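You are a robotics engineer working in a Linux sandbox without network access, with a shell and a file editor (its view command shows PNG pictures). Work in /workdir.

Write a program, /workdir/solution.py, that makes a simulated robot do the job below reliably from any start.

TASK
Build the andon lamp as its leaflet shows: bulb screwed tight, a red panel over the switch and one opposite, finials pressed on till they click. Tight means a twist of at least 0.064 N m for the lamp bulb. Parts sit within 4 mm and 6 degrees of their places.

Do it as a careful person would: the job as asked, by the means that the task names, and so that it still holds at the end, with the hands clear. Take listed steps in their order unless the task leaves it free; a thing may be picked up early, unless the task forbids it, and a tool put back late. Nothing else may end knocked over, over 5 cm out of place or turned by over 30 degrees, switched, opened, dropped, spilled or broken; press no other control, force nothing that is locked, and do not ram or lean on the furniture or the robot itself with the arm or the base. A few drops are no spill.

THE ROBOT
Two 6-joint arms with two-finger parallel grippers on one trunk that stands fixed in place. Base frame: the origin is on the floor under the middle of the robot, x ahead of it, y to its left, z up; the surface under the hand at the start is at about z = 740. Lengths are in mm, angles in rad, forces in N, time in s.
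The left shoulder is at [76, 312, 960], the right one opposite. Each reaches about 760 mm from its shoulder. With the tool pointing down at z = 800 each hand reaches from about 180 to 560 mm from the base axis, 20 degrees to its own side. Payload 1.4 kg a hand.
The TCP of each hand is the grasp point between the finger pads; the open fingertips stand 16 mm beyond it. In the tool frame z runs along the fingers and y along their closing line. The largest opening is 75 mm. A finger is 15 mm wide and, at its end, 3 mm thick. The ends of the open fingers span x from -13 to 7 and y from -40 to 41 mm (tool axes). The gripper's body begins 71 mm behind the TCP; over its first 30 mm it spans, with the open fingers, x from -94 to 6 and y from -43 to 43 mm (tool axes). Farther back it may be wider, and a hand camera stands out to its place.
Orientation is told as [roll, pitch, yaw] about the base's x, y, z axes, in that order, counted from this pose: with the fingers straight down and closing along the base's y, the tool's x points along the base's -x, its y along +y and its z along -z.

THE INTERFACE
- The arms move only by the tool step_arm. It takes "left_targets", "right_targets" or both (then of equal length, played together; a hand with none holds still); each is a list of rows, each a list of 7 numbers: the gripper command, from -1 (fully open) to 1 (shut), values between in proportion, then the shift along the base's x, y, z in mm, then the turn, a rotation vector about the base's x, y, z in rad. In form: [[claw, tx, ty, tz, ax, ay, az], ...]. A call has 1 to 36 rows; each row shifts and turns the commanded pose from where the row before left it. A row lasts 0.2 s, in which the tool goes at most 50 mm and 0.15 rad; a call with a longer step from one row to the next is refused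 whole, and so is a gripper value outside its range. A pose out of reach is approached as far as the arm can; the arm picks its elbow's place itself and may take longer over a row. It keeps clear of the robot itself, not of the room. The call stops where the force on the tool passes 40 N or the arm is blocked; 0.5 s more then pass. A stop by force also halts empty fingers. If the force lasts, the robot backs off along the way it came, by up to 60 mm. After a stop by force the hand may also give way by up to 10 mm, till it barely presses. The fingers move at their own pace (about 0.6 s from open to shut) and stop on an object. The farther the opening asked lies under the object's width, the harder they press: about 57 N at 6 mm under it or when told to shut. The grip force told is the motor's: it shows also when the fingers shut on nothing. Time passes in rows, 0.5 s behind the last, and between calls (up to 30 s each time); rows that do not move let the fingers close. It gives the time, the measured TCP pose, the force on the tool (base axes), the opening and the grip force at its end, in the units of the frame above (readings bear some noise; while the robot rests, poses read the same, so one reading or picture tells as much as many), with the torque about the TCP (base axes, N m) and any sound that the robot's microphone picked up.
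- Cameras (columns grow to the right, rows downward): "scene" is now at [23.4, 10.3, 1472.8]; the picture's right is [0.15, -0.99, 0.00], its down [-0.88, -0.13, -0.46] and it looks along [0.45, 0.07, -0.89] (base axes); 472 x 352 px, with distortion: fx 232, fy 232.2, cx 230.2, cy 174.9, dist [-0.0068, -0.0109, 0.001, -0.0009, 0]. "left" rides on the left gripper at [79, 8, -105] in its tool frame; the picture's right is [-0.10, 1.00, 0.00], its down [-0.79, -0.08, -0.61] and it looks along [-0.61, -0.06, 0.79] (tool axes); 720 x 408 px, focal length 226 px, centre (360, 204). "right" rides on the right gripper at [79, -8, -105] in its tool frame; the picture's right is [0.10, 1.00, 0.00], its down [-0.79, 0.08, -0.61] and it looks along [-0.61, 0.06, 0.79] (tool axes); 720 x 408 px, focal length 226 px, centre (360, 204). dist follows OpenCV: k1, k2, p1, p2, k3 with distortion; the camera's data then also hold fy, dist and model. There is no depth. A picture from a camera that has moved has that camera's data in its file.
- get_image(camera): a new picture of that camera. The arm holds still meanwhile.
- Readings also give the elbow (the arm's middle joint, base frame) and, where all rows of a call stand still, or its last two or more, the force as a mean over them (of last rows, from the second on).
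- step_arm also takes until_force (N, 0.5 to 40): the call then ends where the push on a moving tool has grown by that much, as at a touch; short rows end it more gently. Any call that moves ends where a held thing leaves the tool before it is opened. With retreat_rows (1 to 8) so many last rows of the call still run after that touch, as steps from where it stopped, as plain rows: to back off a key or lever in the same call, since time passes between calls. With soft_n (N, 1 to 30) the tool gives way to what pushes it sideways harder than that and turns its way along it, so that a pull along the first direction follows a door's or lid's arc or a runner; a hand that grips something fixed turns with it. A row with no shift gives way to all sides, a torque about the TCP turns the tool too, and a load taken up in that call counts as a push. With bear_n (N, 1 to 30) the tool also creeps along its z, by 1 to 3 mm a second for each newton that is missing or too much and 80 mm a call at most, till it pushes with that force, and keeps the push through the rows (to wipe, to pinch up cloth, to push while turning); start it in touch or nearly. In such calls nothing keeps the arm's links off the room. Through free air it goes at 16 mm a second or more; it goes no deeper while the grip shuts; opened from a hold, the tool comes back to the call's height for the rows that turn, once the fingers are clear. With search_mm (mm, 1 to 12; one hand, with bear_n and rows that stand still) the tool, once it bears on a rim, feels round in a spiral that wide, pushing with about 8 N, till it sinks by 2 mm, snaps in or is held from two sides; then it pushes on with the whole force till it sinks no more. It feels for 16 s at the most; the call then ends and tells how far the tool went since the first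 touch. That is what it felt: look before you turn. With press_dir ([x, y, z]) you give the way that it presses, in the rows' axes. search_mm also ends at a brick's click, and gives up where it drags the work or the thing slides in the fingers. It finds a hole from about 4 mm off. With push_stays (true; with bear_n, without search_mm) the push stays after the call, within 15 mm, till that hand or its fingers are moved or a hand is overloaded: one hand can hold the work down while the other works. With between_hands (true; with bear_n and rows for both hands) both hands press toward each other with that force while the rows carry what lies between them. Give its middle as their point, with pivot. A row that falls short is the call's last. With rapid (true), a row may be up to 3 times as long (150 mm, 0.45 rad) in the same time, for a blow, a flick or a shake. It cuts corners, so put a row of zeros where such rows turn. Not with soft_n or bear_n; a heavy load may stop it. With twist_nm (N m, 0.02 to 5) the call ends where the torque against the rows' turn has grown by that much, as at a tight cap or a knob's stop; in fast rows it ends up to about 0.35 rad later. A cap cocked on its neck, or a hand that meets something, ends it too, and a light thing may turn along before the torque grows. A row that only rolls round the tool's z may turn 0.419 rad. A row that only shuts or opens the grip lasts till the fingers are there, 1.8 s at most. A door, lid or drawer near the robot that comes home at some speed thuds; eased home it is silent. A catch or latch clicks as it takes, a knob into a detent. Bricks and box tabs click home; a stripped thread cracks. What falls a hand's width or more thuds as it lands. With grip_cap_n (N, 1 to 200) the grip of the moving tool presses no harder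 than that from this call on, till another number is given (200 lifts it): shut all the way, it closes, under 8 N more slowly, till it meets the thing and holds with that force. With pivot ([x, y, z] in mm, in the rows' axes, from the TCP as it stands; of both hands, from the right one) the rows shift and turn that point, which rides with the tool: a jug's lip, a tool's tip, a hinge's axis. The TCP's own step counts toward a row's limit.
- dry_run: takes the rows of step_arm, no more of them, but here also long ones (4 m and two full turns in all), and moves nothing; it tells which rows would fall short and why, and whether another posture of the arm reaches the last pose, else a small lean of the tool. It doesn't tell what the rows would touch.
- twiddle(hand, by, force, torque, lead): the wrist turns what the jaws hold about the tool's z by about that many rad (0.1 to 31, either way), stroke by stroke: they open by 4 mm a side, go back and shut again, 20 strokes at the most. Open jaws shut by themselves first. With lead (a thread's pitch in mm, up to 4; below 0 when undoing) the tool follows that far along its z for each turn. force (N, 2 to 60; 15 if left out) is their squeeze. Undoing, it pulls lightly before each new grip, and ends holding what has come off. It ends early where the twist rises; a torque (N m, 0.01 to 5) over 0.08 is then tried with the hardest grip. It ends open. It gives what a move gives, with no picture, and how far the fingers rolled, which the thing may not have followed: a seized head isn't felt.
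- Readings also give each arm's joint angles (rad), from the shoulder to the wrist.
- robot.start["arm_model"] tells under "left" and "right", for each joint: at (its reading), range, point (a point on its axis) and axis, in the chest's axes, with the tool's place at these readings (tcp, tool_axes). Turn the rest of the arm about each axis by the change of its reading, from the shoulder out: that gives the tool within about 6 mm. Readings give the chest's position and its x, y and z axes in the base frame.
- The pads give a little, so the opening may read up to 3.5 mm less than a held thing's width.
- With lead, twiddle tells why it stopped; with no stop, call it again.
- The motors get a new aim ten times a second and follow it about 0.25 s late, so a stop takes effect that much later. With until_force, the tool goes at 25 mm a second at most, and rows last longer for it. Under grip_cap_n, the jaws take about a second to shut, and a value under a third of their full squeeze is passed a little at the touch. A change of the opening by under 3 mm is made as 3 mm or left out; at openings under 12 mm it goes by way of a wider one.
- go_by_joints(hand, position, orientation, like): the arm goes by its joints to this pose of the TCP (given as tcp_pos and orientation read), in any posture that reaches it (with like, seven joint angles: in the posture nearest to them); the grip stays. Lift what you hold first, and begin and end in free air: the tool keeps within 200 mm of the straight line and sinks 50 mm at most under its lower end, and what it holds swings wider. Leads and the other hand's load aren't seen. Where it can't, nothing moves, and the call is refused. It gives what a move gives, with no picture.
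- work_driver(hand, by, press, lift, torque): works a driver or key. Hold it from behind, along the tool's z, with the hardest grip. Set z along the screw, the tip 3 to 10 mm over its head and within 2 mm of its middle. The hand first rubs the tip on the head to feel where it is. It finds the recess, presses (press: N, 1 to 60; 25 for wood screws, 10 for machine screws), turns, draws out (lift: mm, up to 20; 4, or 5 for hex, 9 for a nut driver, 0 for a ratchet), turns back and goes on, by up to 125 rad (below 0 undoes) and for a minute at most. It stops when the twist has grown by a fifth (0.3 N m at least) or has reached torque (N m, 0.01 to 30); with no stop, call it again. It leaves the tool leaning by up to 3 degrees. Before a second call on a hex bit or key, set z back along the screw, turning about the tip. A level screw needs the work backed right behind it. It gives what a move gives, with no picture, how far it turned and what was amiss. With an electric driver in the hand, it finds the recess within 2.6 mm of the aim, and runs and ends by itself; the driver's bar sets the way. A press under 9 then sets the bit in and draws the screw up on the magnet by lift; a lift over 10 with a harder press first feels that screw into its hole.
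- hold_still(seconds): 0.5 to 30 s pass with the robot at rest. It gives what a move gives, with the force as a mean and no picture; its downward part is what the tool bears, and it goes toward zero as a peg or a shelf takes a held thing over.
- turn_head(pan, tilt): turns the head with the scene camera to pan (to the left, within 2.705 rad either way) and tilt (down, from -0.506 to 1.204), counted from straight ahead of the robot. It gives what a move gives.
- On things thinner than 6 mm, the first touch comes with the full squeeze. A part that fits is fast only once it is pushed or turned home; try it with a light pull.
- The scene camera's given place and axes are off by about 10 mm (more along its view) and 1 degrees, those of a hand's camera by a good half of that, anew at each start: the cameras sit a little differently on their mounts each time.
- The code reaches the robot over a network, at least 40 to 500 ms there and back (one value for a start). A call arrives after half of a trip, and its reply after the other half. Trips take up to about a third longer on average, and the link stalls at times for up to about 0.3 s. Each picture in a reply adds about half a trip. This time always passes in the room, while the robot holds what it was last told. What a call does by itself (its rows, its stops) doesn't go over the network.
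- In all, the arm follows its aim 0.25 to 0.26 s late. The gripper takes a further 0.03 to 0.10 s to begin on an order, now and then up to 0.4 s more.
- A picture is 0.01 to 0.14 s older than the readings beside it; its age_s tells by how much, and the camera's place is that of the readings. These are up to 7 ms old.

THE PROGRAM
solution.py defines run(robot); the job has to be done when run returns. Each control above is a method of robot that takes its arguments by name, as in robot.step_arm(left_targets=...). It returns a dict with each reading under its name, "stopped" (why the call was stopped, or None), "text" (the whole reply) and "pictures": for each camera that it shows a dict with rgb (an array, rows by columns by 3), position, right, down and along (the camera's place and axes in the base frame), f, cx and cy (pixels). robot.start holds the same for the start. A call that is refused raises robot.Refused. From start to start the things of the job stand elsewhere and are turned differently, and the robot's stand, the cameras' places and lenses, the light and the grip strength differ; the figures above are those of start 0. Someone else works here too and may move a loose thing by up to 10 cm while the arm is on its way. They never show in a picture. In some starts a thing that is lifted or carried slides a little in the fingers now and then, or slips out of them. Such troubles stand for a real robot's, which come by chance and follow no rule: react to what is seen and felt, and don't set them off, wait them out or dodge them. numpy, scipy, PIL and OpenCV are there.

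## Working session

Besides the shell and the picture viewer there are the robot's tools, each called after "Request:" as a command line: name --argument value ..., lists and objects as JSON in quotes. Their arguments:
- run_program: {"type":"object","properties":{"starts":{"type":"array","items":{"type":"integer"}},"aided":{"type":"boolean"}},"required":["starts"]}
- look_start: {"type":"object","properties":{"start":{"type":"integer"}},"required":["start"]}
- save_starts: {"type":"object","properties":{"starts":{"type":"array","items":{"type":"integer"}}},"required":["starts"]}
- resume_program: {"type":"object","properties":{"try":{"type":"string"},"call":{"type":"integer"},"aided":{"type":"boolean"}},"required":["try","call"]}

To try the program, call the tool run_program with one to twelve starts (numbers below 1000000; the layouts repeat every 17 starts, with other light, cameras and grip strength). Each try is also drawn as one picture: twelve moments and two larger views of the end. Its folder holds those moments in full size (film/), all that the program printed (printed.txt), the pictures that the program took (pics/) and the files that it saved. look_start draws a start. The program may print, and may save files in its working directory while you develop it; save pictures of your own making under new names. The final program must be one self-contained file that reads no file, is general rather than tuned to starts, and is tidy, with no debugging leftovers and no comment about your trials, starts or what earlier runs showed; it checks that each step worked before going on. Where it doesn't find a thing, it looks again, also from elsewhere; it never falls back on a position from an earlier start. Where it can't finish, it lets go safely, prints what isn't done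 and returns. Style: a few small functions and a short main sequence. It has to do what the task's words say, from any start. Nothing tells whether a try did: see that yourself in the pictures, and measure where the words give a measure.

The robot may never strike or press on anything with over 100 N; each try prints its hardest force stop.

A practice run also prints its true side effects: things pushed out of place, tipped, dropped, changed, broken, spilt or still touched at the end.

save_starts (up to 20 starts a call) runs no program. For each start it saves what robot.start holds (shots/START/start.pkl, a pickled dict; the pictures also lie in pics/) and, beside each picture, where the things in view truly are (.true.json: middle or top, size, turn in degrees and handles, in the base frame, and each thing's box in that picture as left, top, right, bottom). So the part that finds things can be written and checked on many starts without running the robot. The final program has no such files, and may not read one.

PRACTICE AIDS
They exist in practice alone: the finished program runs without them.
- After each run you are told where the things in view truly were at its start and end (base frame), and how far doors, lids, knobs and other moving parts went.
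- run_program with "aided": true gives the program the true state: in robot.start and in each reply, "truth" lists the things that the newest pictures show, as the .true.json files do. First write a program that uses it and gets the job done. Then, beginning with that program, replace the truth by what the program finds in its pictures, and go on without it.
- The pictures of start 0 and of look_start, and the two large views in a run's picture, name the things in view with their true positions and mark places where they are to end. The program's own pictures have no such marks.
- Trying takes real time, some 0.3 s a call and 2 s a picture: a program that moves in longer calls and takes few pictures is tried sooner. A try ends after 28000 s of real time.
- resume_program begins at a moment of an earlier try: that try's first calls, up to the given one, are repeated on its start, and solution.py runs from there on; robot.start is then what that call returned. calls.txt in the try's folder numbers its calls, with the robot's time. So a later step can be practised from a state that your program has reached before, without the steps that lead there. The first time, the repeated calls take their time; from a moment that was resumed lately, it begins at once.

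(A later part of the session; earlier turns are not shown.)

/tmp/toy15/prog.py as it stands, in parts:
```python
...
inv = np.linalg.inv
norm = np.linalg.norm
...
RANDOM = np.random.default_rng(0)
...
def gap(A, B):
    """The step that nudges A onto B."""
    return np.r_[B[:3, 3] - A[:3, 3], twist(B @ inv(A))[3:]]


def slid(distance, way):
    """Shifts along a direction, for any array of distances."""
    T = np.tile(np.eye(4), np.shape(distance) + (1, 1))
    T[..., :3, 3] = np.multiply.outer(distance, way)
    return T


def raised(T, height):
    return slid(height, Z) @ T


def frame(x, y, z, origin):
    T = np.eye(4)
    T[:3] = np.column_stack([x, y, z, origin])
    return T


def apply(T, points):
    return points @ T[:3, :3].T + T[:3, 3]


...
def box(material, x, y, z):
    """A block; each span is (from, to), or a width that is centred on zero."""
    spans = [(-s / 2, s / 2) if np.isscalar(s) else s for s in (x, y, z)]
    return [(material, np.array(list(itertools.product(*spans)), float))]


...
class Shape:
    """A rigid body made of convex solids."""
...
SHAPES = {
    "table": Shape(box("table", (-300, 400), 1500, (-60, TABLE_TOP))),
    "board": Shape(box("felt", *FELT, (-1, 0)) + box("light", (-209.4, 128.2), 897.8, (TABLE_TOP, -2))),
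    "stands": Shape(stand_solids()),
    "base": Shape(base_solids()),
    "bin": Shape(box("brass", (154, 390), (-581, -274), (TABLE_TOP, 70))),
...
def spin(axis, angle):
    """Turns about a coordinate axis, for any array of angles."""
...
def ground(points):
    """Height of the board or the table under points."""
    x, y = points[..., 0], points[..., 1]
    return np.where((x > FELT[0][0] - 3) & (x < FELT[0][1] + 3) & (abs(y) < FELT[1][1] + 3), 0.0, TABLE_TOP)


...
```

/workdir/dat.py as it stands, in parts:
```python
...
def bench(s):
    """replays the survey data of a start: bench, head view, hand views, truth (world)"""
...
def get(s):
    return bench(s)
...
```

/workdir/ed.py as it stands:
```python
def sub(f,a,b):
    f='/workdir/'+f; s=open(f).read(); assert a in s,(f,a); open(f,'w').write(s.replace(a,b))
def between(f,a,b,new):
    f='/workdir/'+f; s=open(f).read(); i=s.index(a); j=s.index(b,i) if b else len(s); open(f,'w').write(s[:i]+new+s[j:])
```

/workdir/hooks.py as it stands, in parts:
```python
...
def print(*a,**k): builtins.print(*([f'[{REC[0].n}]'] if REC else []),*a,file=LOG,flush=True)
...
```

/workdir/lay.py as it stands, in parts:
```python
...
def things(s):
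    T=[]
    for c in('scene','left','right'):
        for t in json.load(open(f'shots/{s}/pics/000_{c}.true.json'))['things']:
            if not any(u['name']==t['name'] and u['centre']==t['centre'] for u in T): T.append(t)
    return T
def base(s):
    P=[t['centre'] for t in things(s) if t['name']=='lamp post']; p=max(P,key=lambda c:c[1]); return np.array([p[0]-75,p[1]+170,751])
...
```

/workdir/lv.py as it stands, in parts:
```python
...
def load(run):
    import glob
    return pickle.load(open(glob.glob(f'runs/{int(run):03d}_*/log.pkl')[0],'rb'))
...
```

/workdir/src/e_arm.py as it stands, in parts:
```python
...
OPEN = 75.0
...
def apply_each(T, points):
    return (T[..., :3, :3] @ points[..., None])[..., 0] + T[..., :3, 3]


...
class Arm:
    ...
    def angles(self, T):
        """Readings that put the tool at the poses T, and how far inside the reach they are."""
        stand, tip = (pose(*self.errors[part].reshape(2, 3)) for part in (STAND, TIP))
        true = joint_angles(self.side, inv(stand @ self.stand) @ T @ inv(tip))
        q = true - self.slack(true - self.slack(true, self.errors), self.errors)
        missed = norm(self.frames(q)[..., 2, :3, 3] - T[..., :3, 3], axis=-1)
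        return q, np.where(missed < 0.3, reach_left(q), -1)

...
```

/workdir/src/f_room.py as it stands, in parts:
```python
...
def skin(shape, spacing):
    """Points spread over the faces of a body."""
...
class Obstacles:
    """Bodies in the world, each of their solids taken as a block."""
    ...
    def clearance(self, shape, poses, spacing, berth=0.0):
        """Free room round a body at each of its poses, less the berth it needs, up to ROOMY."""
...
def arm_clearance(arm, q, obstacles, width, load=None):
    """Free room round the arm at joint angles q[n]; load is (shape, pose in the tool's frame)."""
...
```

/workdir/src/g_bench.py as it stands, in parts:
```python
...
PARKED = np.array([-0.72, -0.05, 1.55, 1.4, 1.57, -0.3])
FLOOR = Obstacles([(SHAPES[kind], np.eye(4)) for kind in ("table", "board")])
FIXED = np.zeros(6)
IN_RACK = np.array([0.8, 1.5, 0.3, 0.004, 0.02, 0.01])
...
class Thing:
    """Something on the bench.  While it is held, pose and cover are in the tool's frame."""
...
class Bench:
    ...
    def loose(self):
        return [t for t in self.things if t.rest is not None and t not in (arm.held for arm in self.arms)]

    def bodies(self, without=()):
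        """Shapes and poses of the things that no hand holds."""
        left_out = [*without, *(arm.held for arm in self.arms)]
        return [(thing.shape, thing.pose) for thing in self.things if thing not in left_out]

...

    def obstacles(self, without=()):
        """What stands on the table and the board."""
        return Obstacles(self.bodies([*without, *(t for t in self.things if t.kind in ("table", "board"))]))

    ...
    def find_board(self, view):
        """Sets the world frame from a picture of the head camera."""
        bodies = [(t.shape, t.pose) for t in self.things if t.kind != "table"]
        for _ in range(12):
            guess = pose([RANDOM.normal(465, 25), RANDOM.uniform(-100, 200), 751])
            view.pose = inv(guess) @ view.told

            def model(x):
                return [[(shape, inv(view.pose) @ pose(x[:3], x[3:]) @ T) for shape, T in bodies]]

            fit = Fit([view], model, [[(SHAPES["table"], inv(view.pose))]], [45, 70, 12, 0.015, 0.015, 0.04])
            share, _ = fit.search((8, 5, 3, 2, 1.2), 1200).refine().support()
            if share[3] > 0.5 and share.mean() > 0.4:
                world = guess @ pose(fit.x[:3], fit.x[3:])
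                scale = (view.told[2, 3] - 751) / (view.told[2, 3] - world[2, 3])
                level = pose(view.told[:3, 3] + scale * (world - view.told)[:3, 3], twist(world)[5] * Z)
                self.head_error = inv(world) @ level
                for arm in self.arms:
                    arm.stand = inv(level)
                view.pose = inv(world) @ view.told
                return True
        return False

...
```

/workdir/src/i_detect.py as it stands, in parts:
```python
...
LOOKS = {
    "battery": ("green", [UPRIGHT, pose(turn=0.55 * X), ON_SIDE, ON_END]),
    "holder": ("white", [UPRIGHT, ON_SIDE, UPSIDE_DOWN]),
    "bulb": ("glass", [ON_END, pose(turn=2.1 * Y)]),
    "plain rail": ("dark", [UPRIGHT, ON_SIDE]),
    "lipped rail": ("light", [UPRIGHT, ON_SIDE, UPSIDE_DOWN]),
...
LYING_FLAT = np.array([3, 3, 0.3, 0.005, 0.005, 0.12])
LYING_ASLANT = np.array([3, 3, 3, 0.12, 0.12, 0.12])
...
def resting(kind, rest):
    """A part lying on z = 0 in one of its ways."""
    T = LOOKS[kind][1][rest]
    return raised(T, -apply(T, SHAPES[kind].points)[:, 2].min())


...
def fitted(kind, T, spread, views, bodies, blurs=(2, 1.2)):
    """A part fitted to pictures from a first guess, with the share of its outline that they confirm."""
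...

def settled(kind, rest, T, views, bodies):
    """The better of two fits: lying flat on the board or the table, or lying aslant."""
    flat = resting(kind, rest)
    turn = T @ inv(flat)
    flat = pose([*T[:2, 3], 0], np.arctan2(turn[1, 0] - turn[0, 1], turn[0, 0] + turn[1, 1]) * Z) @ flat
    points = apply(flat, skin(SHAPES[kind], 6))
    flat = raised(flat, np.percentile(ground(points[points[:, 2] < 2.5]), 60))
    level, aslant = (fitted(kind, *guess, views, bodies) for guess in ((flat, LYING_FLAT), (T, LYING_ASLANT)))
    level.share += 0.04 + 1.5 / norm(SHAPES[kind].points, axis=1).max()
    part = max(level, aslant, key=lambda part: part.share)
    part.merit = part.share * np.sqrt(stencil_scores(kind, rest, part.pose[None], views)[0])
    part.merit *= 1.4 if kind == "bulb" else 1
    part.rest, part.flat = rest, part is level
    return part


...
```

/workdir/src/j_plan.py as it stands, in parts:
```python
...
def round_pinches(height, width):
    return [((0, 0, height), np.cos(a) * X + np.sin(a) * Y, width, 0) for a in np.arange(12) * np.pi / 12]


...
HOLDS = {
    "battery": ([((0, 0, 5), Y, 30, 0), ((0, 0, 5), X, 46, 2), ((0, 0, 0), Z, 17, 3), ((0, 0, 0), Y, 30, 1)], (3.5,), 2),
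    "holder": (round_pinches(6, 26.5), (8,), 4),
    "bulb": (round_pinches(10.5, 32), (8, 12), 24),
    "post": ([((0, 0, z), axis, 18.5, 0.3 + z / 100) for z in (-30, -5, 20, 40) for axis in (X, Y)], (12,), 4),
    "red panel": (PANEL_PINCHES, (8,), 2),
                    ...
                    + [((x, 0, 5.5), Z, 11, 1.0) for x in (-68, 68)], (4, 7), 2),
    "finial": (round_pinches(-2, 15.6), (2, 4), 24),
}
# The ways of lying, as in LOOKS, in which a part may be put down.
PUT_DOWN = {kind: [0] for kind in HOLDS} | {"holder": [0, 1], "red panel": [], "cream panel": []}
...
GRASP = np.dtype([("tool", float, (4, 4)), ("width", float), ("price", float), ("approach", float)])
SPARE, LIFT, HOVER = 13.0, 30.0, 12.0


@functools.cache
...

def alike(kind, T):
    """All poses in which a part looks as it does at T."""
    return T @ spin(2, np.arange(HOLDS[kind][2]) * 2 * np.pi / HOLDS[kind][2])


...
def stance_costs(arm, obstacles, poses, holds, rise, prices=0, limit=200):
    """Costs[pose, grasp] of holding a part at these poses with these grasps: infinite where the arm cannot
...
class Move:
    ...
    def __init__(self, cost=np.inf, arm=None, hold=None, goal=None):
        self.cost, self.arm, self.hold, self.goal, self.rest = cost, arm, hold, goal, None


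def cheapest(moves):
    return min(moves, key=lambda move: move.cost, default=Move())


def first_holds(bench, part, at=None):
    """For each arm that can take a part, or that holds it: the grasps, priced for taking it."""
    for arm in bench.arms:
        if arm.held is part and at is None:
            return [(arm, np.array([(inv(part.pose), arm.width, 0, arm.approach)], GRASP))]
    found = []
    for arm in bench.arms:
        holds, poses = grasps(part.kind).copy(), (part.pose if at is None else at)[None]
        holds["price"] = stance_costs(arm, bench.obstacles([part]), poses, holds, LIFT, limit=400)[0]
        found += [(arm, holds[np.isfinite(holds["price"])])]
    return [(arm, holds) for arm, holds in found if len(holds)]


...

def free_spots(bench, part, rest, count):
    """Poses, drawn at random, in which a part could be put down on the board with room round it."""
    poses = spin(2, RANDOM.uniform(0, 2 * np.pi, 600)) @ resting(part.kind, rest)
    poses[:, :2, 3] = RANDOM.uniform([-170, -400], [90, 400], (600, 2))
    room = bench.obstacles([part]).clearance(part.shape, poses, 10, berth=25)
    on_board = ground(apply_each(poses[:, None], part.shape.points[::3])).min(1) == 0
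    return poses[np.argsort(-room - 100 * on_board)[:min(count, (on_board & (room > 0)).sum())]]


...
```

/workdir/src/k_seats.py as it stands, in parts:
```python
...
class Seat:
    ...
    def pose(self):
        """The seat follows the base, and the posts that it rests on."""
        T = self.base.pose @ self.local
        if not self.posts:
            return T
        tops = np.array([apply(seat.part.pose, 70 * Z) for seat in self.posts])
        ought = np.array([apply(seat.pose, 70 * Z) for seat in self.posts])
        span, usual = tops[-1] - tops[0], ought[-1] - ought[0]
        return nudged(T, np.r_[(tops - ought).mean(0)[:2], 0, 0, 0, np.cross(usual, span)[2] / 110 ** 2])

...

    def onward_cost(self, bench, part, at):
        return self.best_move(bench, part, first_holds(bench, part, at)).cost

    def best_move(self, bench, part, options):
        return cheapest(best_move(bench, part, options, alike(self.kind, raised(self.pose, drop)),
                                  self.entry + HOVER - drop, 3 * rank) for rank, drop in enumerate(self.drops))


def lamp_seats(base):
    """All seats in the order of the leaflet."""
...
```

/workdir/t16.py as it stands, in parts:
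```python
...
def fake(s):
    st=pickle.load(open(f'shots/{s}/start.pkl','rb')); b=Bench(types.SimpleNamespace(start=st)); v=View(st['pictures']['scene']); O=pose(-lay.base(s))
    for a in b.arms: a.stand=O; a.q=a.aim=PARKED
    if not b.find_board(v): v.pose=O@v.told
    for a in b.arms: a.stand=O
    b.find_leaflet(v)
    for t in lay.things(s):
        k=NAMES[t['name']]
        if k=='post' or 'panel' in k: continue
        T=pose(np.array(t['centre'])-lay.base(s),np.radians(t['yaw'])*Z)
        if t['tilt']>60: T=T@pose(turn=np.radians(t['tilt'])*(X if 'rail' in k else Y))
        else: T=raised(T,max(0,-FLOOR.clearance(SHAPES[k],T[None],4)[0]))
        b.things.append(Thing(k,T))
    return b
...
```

```bash
cd /workdir && python - <<'E'
from ed import *
f='src/j_plan.py'
sub(f,'''    "finial": (round_pinches(-2, 15.6), (2, 4), 24),
}''','''    "finial": (round_pinches(-2, 15.6), (2, 4), 24),
    "base": ([((x, 47.2 * s, 30), Y, 48, 0) for x in (-4, -2, 0, 2, 4) for s in (1, -1)], (8,), 1),
}''')
between(f,'# The ways of lying, as in LOOKS','def alike','''# The ways of lying, as in LOOKS, in which a part may be put down, and how far it may lean when it is let go.
PUT_DOWN = {"battery": [(0, 0)], "holder": [(0, 0), (1, 0)], "bulb": [(0, 0)], "post": [(0, 0)], "finial": [(0, 0)],
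            "plain rail": [(0, 0), (0, 0.75)], "lipped rail": [(0, 0), (0, 0.4)]}
# A grasp: the tool's pose in the part's frame, the width held, a price, the length of the approach and the middle
# between the pads; for a grasp askew also the pose and the width once the part has turned flat between the pads.
GRASP = np.dtype([("tool", float, (4, 4)), ("width", float), ("price", float), ("approach", float),
                  ("middle", float, 3), ("snug", float, (4, 4)), ("narrow", float)])
SPARE, LIFT, HOVER = 13.0, 30.0, 12.0


def swept(x, z):
    """Whether points in the tool's frame lie where the fingers close."""
    return (x < 8) & (x > -9 - 0.9 * (16 - z)) & (z < 17.5)


@functools.cache
def grasps(kind):
    """All ways to hold a kind of part squarely."""
    pinches, overlaps, turns = HOLDS[kind]
    rows = []
    for (middle, axis, width, price), sign, overlap in itertools.product(pinches, (1, -1), overlaps):
        for angle in np.linspace(0, 2 * np.pi, 36 if turns == 24 else 48, endpoint=False):
            z = pose(turn=angle * axis)[:3, :3] @ (Y if axis[2] else -Z)
            T = frame(np.cross(sign * axis, z), sign * axis, z, middle - (16 - overlap) * z)
            x, y, z = apply(inv(T), skin(SHAPES[kind], 3)).T
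            bumps = swept(x, z) & (abs(y) > width / 2 + 1.5) & (abs(y) < width / 2 + 30)
            bumps |= (z < -58) & (x > -98) & (x < 12) | (z < -88) & (x < 108) & (x > 0)
            if not bumps.any():
                approach = np.clip(42 - z[(x < 8) & (x > -30)].min(), 40, 100)
                rows.append((T, width, price + 0.05 * (max(overlaps) - overlap), approach, middle, T, width))
    return np.array(rows, GRASP)


def grasps_askew(part):
    """Grasps turned about the vertical from the square ones; they serve to carry a part to a better place."""
    holds, up, found = grasps(part.kind), part.pose[2, :3], []
    holds = holds[(abs(holds["tool"][:, :3, 1] @ up) < 0.3) & (holds["tool"][:, :3, 2] @ up < 0)]
    for angle in (-0.7, -0.45, -0.22, 0.22, 0.45, 0.7):
        turned, turn = holds.copy(), pose(turn=angle * up)
        turned["tool"] = turn @ holds["tool"]
        turned["tool"][:, :3, 3] += holds["middle"] - apply(turn, holds["middle"])
        x, y, z = apply_each(inv(turned["tool"])[:, None], skin(part.shape, 4)).T
        turned["width"] = np.maximum(2 * (abs(y) * swept(x, z)).max(0), holds["width"])
        turned["price"] += 2 + 5 * abs(angle)
        found.append(turned[turned["width"] < OPEN - SPARE])
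    return np.concatenate(found)


''')
between(f,'def first_holds','def best_move','''def first_holds(bench, part, at=None, obstacles=None, askew=False):
    """For each arm that can take a part, or that holds it: the grasps, priced for taking it."""
    for arm in bench.arms:
        if arm.held is part and at is None:
            hold = inv(part.pose), arm.width
            return [(arm, np.array([(*hold, 0, arm.approach, 0 * X, *hold)], GRASP))]
    found, obstacles = [], obstacles or bench.obstacles([part])
    for arm in bench.arms:
        holds, poses = grasps_askew(part) if askew else grasps(part.kind).copy(), (part.pose if at is None else at)[None]
        holds["price"] = stance_costs(arm, obstacles, poses, holds, LIFT, limit=400)[0]
        found += [(arm, holds[np.isfinite(holds["price"])])]
    return [(arm, holds) for arm, holds in found if len(holds)]


def pick_price(bench, part, obstacles):
    """The price of the cheapest grasp that gets a part away from where it lies."""
    for askew in (False, True):
        prices = [holds["price"].min() for _, holds in first_holds(bench, part, None, obstacles, askew)]
        if min(prices, default=np.inf) < 7:
            break
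    return min(prices, default=np.inf)


''')
between(f,'def free_spots',None,'''def free_spots(bench, part, rest, lean, count, shun):
    """Poses, drawn at random, in which a part could be put down on the board, clear of the lamp and the shunned."""
    lying = pose(turn=lean * X) @ LOOKS[part.kind][1][rest]
    lying = raised(lying, 4 * (lean > 0) - apply(lying, part.shape.points)[:, 2].min())
    poses = spin(2, RANDOM.uniform(0, 2 * np.pi, 600)) @ lying
    poses[:, :2, 3] = RANDOM.uniform([-170, -400], [90, 400], (600, 2))
    zones = [(LAMP_ZONE, bench.base.pose)] + [(PART_ZONE, pose(thing.pose[:3, 3])) for thing in shun]
    room = bench.obstacles([part], zones).clearance(part.shape, poses, 10, berth=20)
    on_board = ground(apply_each(poses[:, None], 1.1 * part.shape.points[::3])).min(1) == 0
    return poses[np.argsort(-room - 100 * on_board)[:min(count, (on_board & (room > 0)).sum())]]


def detour(bench, part, options, seat, shun=()):
    """A move that puts a part down where the rest of its way to a seat is cheap."""
    moves = []
    for _, (rest, lean) in itertools.product(range(10), PUT_DOWN.get(part.kind, ()) if options else ()):
        spots = free_spots(bench, part, rest, lean, 4, shun)
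        if len(spots):
            move = best_move(bench, part, options, np.concatenate([alike(part.kind, T) for T in spots]), LIFT, lean)
            if move.cost < np.inf:
                move.rest, move.ends = rest, level(part.kind, rest, move.goal)
                move.cost += min(seat.best_move(bench, part, first_holds(bench, part, move.ends)).cost, 99)
                moves.append(move)
            if sum(move.cost < 25 for move in moves) > 4:
                break
    return cheapest(moves)


def way_aside(bench, part, seat, shun=()):
    """The cheapest detour, with a grasp askew if the square ones are dear."""
    move = detour(bench, part, first_holds(bench, part), seat, shun)
    if move.cost > 13 and part.rest is not None and not any(arm.held for arm in bench.arms):
        return cheapest([move, detour(bench, part, first_holds(bench, part, askew=True), seat, shun)])
    return move


def in_the_way(bench, part):
    """The things that are best moved before a part is taken."""
    near = [t for t in bench.things if t is not part and not t.seated and t.kind in PUT_DOWN]
    near = sorted(near, key=lambda thing: norm((thing.pose - part.pose)[:2, 3]))[:4]
    best = np.inf, ()
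    for others in (c for count in range(5) for c in itertools.combinations(near, count)):
        if 8 * len(others) + 2 < best[0]:
            price = 8 * len(others) + pick_price(bench, part, bench.obstacles([part, *others]))
            best = min(best, (price, others), key=lambda pair: pair[0])
    return best[1]
''')
sub(f,'SPARE, LIFT, HOVER = 13.0, 30.0, 12.0\n','''SPARE, LIFT, HOVER = 13.0, 30.0, 12.0
LAMP_ZONE, PART_ZONE = Shape(box("room", (-95, 200), 230, 50)), Shape(box("room", 130, 130, 50))
''')
sub(f,'''        self.cost, self.arm, self.hold, self.goal, self.rest = cost, arm, hold, goal, None''','''        self.cost, self.arm, self.hold, self.goal = cost, arm, hold, goal
        self.rest = self.ends = None''')
sub('src/g_bench.py','''    def obstacles(self, without=()):
        """What stands on the table and the board."""
        return Obstacles(self.bodies([*without, *(t for t in self.things if t.kind in ("table", "board"))]))''','''    def obstacles(self, without=(), more=()):
        """What stands on the table and the board."""
        floor = [t for t in self.things if t.kind in ("table", "board")]
        return Obstacles(self.bodies([*without, *floor]) + list(more))''')
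sub('src/g_bench.py','FLOOR = Obstacles([(SHAPES[kind], np.eye(4)) for kind in ("table", "board")])\n','')
sub('t16.py','FLOOR.clearance','Obstacles([(SHAPES[k],np.eye(4)) for k in ("table","board")]).clearance')
sub('t16.py',"b.things.append(Thing(k,T))","b.things.append(Thing(k,T)); b.things[-1].rest=0")
sub('t16.py',"for t in lay.things(s):","for t in [t for t in lay.things(s) if 'finial' not in t['name']]+pickle.load(open('/workdir/finials.pkl','rb'))[s]:")
sub('t16.py',"(X if 'rail' in k else Y))","(X if 'rail' in k else Y))\n        elif t['tilt']>25: T=T@pose(turn=-np.radians(t['tilt'])*X*np.sign(np.sin(np.radians(t['yaw'])))*-1)")
between('src/i_detect.py','def settled','    level, aslant','''def level(kind, rest, T):
    """The pose near T in which a part lies flat on the board or the table."""
    flat = resting(kind, rest)
    turn = T @ inv(flat)
    flat = pose([*T[:2, 3], 0], np.arctan2(turn[1, 0] - turn[0, 1], turn[0, 0] + turn[1, 1]) * Z) @ flat
    points = apply(flat, skin(SHAPES[kind], 6))
    return raised(flat, np.percentile(ground(points[points[:, 2] < 2.5]), 60))


def settled(kind, rest, T, views, bodies):
    """The better of two fits: lying flat on the board or the table, or lying aslant."""
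''')
between('src/i_detect.py','    level, aslant','    part.merit = part','''    flat, aslant = (fitted(kind, *guess, views, bodies)
                    for guess in ((level(kind, rest, T), LYING_FLAT), (T, LYING_ASLANT)))
    flat.share += 0.04 + 1.5 / norm(SHAPES[kind].points, axis=1).max()
    part = max(flat, aslant, key=lambda part: part.share)
''')
sub('src/i_detect.py','part is level','part is flat')
sub('src/g_bench.py','level = pose(view.told','upright = pose(view.told')
sub('src/g_bench.py','inv(world) @ level','inv(world) @ upright')
sub('src/g_bench.py','inv(level)','inv(upright)')
sub('src/k_seats.py','        if not self.posts:\n','        if not self.posts or not all(seat.part for seat in self.posts):\n')
between('src/k_seats.py','    def onward_cost','    def best_move','')
E
cat > t26.py <<'E'
"""planner-only run of the whole job"""
from t16 import *
def tl(T,h): return round(np.degrees(np.arccos(-(T@h['tool'])[2,2].clip(-1,1))))
def do(b,p,m,tag=''):
    global o
    if m.cost==np.inf: o+=f' {p.kind[:3].upper()}--{tag}'; return False
    sk=round(norm(gap(m.hold['tool'],m.hold['snug'])[3:]),1)
    if m.cost>7 or m.rest is not None: o+=f" {p.kind[:3]}{tag}{'>' if m.rest is not None else ':'}{m.arm.name[0]}{m.cost:.0f}({tl(p.pose,m.hold)},{tl(m.goal,m.hold)}{' sk%.1f'%sk if sk else ''})"
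    if m.rest is not None: p.pose=m.ends; p.rest=m.rest
    return True
for s in map(int,sys.argv[1:]):
    b=fake(s); o=''; t0=time.time(); seats=lamp_seats(b.base); seat_of=lambda t:next(s for s in seats if s.kind==t.kind and not s.part)
    if lay.base(s)[0]>460:
        goal=pose(-40*X)@b.base.pose
        for t in b.loose():
            if Obstacles([(b.base.shape,goal)]).clearance(t.shape,t.pose[None],5)[0]<12: do(b,t,way_aside(b,t,seat_of(t)),'^')
        m=best_move(b,b.base,first_holds(b,b.base),goal[None],0); do(b,b.base,m); b.base.pose=goal
    LAMP=Shape(box('dark',150,150,(0,200)))
    for t in b.loose():
        gone=[u for u in b.things if u.kind in HOLDS and (u.kind!='finial' or t.kind!='finial') and u.kind!='base']
        if t.kind in('finial','plain rail','lipped rail') and pick_price(b,t,b.obstacles([t,*gone],[(LAMP,b.base.pose)]))>10 and pick_price(b,t,b.obstacles([t,*gone]))<10:
            for u in in_the_way(b,t): do(b,u,way_aside(b,u,seat_of(u),[t]),'*')
            do(b,t,way_aside(b,t,seat_of(t)),'!')
    for seat in seats:
        for k in range(4):
            parts=[t for t in b.things if t.kind==seat.kind and not t.seated]
            if not parts: break
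            m,p=min([(seat.best_move(b,p,first_holds(b,p)),p) for p in parts],key=lambda a:a[0].cost)
            if m.cost>9: m,p=min([(m,p)]+[(way_aside(b,p,seat),p) for p in parts[:2] if p.kind in PUT_DOWN],key=lambda a:a[0].cost)
            if m.cost>20 and k<2:
                W=in_the_way(b,p)
                for u in W: do(b,u,way_aside(b,u,seat_of(u),[p]),'*')
                if W: continue
            if not do(b,p,m) or m.rest is None: break
        if parts: p.pose=seat.pose; p.seated=True; seat.part=p
    print(s,lay.base(s)[:2],'%.0fs'%(time.time()-t0),o,flush=True)
E
export OMP_NUM_THREADS=1 OPENBLAS_NUM_THREADS=1; (python t26.py 0 1 2 3 4 5 6 7 8 > v/f1.txt 2>&1 &) ; python t26.py 9 10 11 12 13 14 15 16 > v/f2.txt 2>&1; sleep 45; cat v/f1.txt v/f2.txt
```

```text
0 [440.  50.] 25s  bul>r5(40,40)
1 [490.   0.] 15s  BAT--
2 [490.  50.] 49s  BAT-- POS--* POS--* HOL-- bul>r4(3,30)
3 [490.  50.] 27s  fin^>l3(0,0) bat:r8(15,15)
4 [440. 150.] 40s  fin!>l3(20,20) red:r8(68,68) lip>l6(22,69)
5 [440. -50.] 52s  POS--* POS--* POS--* POS--* BUL-- FIN--
6 [440.  50.] 20s  bul>r5(40,40) lip>l6(0,67) FIN--
7 [490. -50.] 16s  hol>r9(30,30 sk0.2)
9 [490. 100.] 30s  bul>r9(20,20 sk0.4) CRE-- pla>l6(0,47) fin>l9(50,50)
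10 [490. 150.] 12s  red:l9(45,45) CRE--
11 [440.  50.] 16s  bul>r6(30,30)
12 [490.   0.] 31s  fin^>r4(0,0) bul>r4(0,0) lip>l6(0,67) FIN--
13 [440.  50.] 65s  bat>r9(0,0) bat:r7(15,15) POS--* POS--* POS--* POS--* BUL--
14 [440.   0.] 26s  bat>l12(30,30 sk0.2) bul>r9(10,10 sk0.5)
15 [440. 100.] 17s 
16 [490. 150.] 13s  red:l9(45,45) CRE-- fin:r7(40,40)
```

```bash
cd /workdir && cat v/f1.txt | tail -1; python - <<'E'
from ed import *
sub('src/j_plan.py','for axis in (X, Y)], (12,), 4)','for axis in (X, Y)], (12, 4), 4)')
E
cat > t27.py <<'E'
from t16 import *
def tl(T,h): return round(np.degrees(np.arccos(-(T@h['tool'])[2,2].clip(-1,1))))
for s in (9,10,4,1):
  for sh in ((-40,0),(-30,-27),(-30,27)) if s!=4 else ((0,0),):
    b=fake(s); b.base.pose=pose([*sh,0]); seats=lamp_seats(b.base); o=''
    for seat in seats[3:7]:
        p=[t for t in b.things if t.kind=='post' and not t.seated][0]; p.pose=seat.pose; p.seated=True; seat.part=p
    for kind,S in (('red panel',seats[7:9]),('cream panel',seats[9:11])):
        P=[t for t in b.things if t.kind==kind]
        for p in P:
            op=first_holds(b,p)
            for seat in S:
                m=seat.best_move(b,p,op); o+=f' {m.cost:.0f}'+(f'{m.arm.name[0]}({tl(p.pose,m.hold)},{m.goal[2,3]:.0f})' if m.cost<99 else '')
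            o+=' |'
        for p,seat in zip(P,S): p.pose=seat.pose; p.seated=True
    print(s,sh,o)
E
python t27.py
```

```text
7 [490. -50.] 16s  hol>r9(30,30 sk0.2)
9 (-40, 0)  7l(45,98) 2l(30,98) | 8l(52,98) 2l(30,98) | 2l(23,98) 2l(30,98) | 9l(23,118) inf |
9 (-30, -27)  6l(45,98) 2l(30,98) | 8l(45,98) 2l(30,98) | 2l(30,98) 2l(37,98) | inf inf |
9 (-30, 27)  8l(45,98) 3l(37,98) | 10l(45,98) 3l(37,98) | 2l(23,98) 2l(30,98) | 9l(23,118) inf |
10 (-40, 0)  9l(45,118) 3l(30,98) | inf 3l(23,98) | 2l(23,98) 2l(30,98) | inf inf |
10 (-30, -27)  8l(45,98) 3l(30,98) | inf 3l(23,98) | 2l(23,98) 2l(30,98) | inf inf |
10 (-30, 27)  11r(75,118) 4l(30,98) | inf 4l(23,98) | 2l(23,98) 2l(23,98) | inf inf |
4 (0, 0)  8r(68,98) 3l(30,98) | 9l(37,118) 3l(30,98) | 2l(23,98) 2l(23,98) | 2l(23,98) 3l(23,98) |
1 (-40, 0)  6r(60,98) 2l(37,98) | 6l(60,98) 2l(37,98) | 2l(30,98) 4l(45,98) | 3l(30,98) 4l(45,98) |
1 (-30, -27)  7r(60,98) 2l(37,98) | 9l(60,118) 2l(37,98) | 2l(37,98) 5l(52,98) | 3l(37,98) 6l(52,98) |
1 (-30, 27)  7r(68,98) 2r(38,98) | 8l(45,98) 2l(37,98) | 2l(30,98) 3l(45,98) | 3l(30,98) 3l(45,98) |
```

```bash
cd /workdir && cat > t27.py <<'E'
from t16 import *
print([j['range'] for j in pickle.load(open('shots/0/start.pkl','rb'))['arm_model']['left']['joints']] if 'joints' in pickle.load(open('shots/0/start.pkl','rb'))['arm_model']['left'] else pickle.load(open('shots/0/start.pkl','rb'))['arm_model']['left'])
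def diag(b,arm,part,T,holds,rise):
    tool=T@holds['tool']; back=-holds['approach']
    q,reach=arm.angles(np.stack([tool,tool@slid(back/2,Z),tool@slid(back,Z),raised(tool,rise/2),raised(tool,rise)]))
    ok=reach[0]>-.1; room=np.full((5,len(holds)),-99.)
    if ok.any(): room[:,ok]=arm_clearance(arm,q[:,ok].reshape(-1,6),b.obstacles([part]),np.tile(holds['width'][ok]+SPARE,5)).reshape(5,-1)
    return reach,room,tool
if __name__=='__main__':
  b=fake(10); b.base.pose=pose([-40,0,0]); seats=lamp_seats(b.base)
  for seat in seats[3:9]:
    p=[t for t in b.things if t.kind==seat.kind and not t.seated][0]; p.pose=seat.pose; p.seated=True; seat.part=p
  p=[t for t in b.things if t.kind=='cream panel'][1]; H=grasps(p.kind); a=b.arms[0]
  r1,m1,t1=diag(b,a,p,p.pose,H,LIFT)
  for seat in seats[9:11]:
    out=[]
    for G in alike(p.kind,seat.pose):
      r2,m2,t2=diag(b,a,p,G,H,136)
      out+=[(min(r1[:,i].min(),r2[:,i].min(),m1[:,i].min()/100,m2[:,i].min()/100),H['middle'][i],round(np.degrees(np.arccos(-t1[i,2,2].clip(-1,1)))),r1[:,i],m1[:,i].min().round(),r2[:,i],m2[:,i].round()) for i in range(len(H))]
    for o in sorted(out,key=lambda o:-o[0])[:5]: print(*o[1:])
    print()
E
python t27.py
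```

```text
{'at': [-0.63862, 0.08447, 0.0, 1.54339, 1.50465, 1.58895, -0.6353], 'range': [[-2.58309, 3.01942], [-1.53589, 2.05949], [0.0, 0.0], [0.03491, 3.05433], [-1.53589, 1.53589], [0.03491, 3.10669], [-2.05949, 2.05949]], 'point': [[60.0, 300.0, -40.9], [76.1, 311.9, 0.0], [76.1, 311.9, 0.0], [93.9, 325.2, 263.1], [293.1, 473.0, 309.0], [325.3, 497.0, 235.4], [293.5, 474.1, 199.7]], 'axis': [[0.0, 0.0, -1.0], [-0.5961, 0.8029, 0.0], [0.0, 0.0, 0.0], [-0.5961, 0.8029, 0.0], [-0.5961, 0.8029, 0.0], [0.8029, 0.596, 0.0092], [0.0034, -0.0201, 0.9998]], 'slides': [False, False, False, False, False, False, False], 'tcp': [249.1, 476.6, 68.9], 'tool_axes': [[-1.0, -0.0034, 0.0034], [-0.0034, 0.9998, 0.0201], [-0.0034, 0.0201, -0.9998]]}
[16.  0. 38.] 15 [0.27 0.16 0.01 0.22 0.16] 3.0 [0.56 0.53 0.48 0.41 0.1 ] [ 6. 16. 16. 16. 16.]
[-32.   0.  38.] 8 [0.27 0.15 0.01 0.21 0.15] 3.0 [0.57 0.47 0.36 0.31 0.01] [ 5.  5.  8. 16. 16.]
[16.  0. 53.] 15 [0.22 0.13 0.01 0.16 0.09] 3.0 [0.54 0.52 0.47 0.35 0.01] [ 8. 16. 16. 16. 16.]
[ 0.  0. 53.] 15 [0.21 0.12 0.01 0.15 0.08] 3.0 [0.58 0.56 0.5  0.38 0.06] [16. 16. 16. 16. 16.]
[ 0.  0. 38.] 15 [0.27 0.15 0.   0.21 0.15] 3.0 [0.6  0.58 0.51 0.44 0.14] [13. 16. 16. 16. 16.]

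[16.  0. 53.] 23 [0.22 0.12 0.   0.16 0.09] 3.0 [0.51 0.5  0.48 0.38 0.07] [12. 16. 16. 16. 16.]
[-16.   0.  38.] 15 [ 0.26  0.14 -0.02  0.2   0.14] 3.0 [0.52 0.5  0.43 0.36 0.02] [14. 15. 15. 16. 16.]
[32.  0. 38.] 23 [0.28 0.17 0.02 0.24 0.18] -2.0 [0.49 0.47 0.45 0.36 0.1 ] [-0. 13. 16. 15. 16.]
[32.  0. 53.] 30 [ 0.23  0.13 -0.    0.17  0.11] -2.0 [0.56 0.56 0.56 0.44 0.25] [ 2. 16. 16. 16. 16.]
[16.  0. 38.] 23 [0.28 0.15 0.   0.22 0.16] -2.0 [0.53 0.52 0.5  0.41 0.17] [ 9. 16. 16. 16. 16.]
```

```bash
cd /workdir && wc -l src/*.py
```

```text
  139 src/a_geometry.py
   91 src/b_parts.py
  263 src/c_vision.py
   49 src/d_kinematics.py
  191 src/e_arm.py
  123 src/f_room.py
  186 src/g_bench.py
   56 src/h_find.py
  217 src/i_detect.py
  209 src/j_plan.py
   56 src/k_seats.py
   63 src/l_survey.py
  319 src/m_handle.py
   16 src/z_main.py
 1978 total
```

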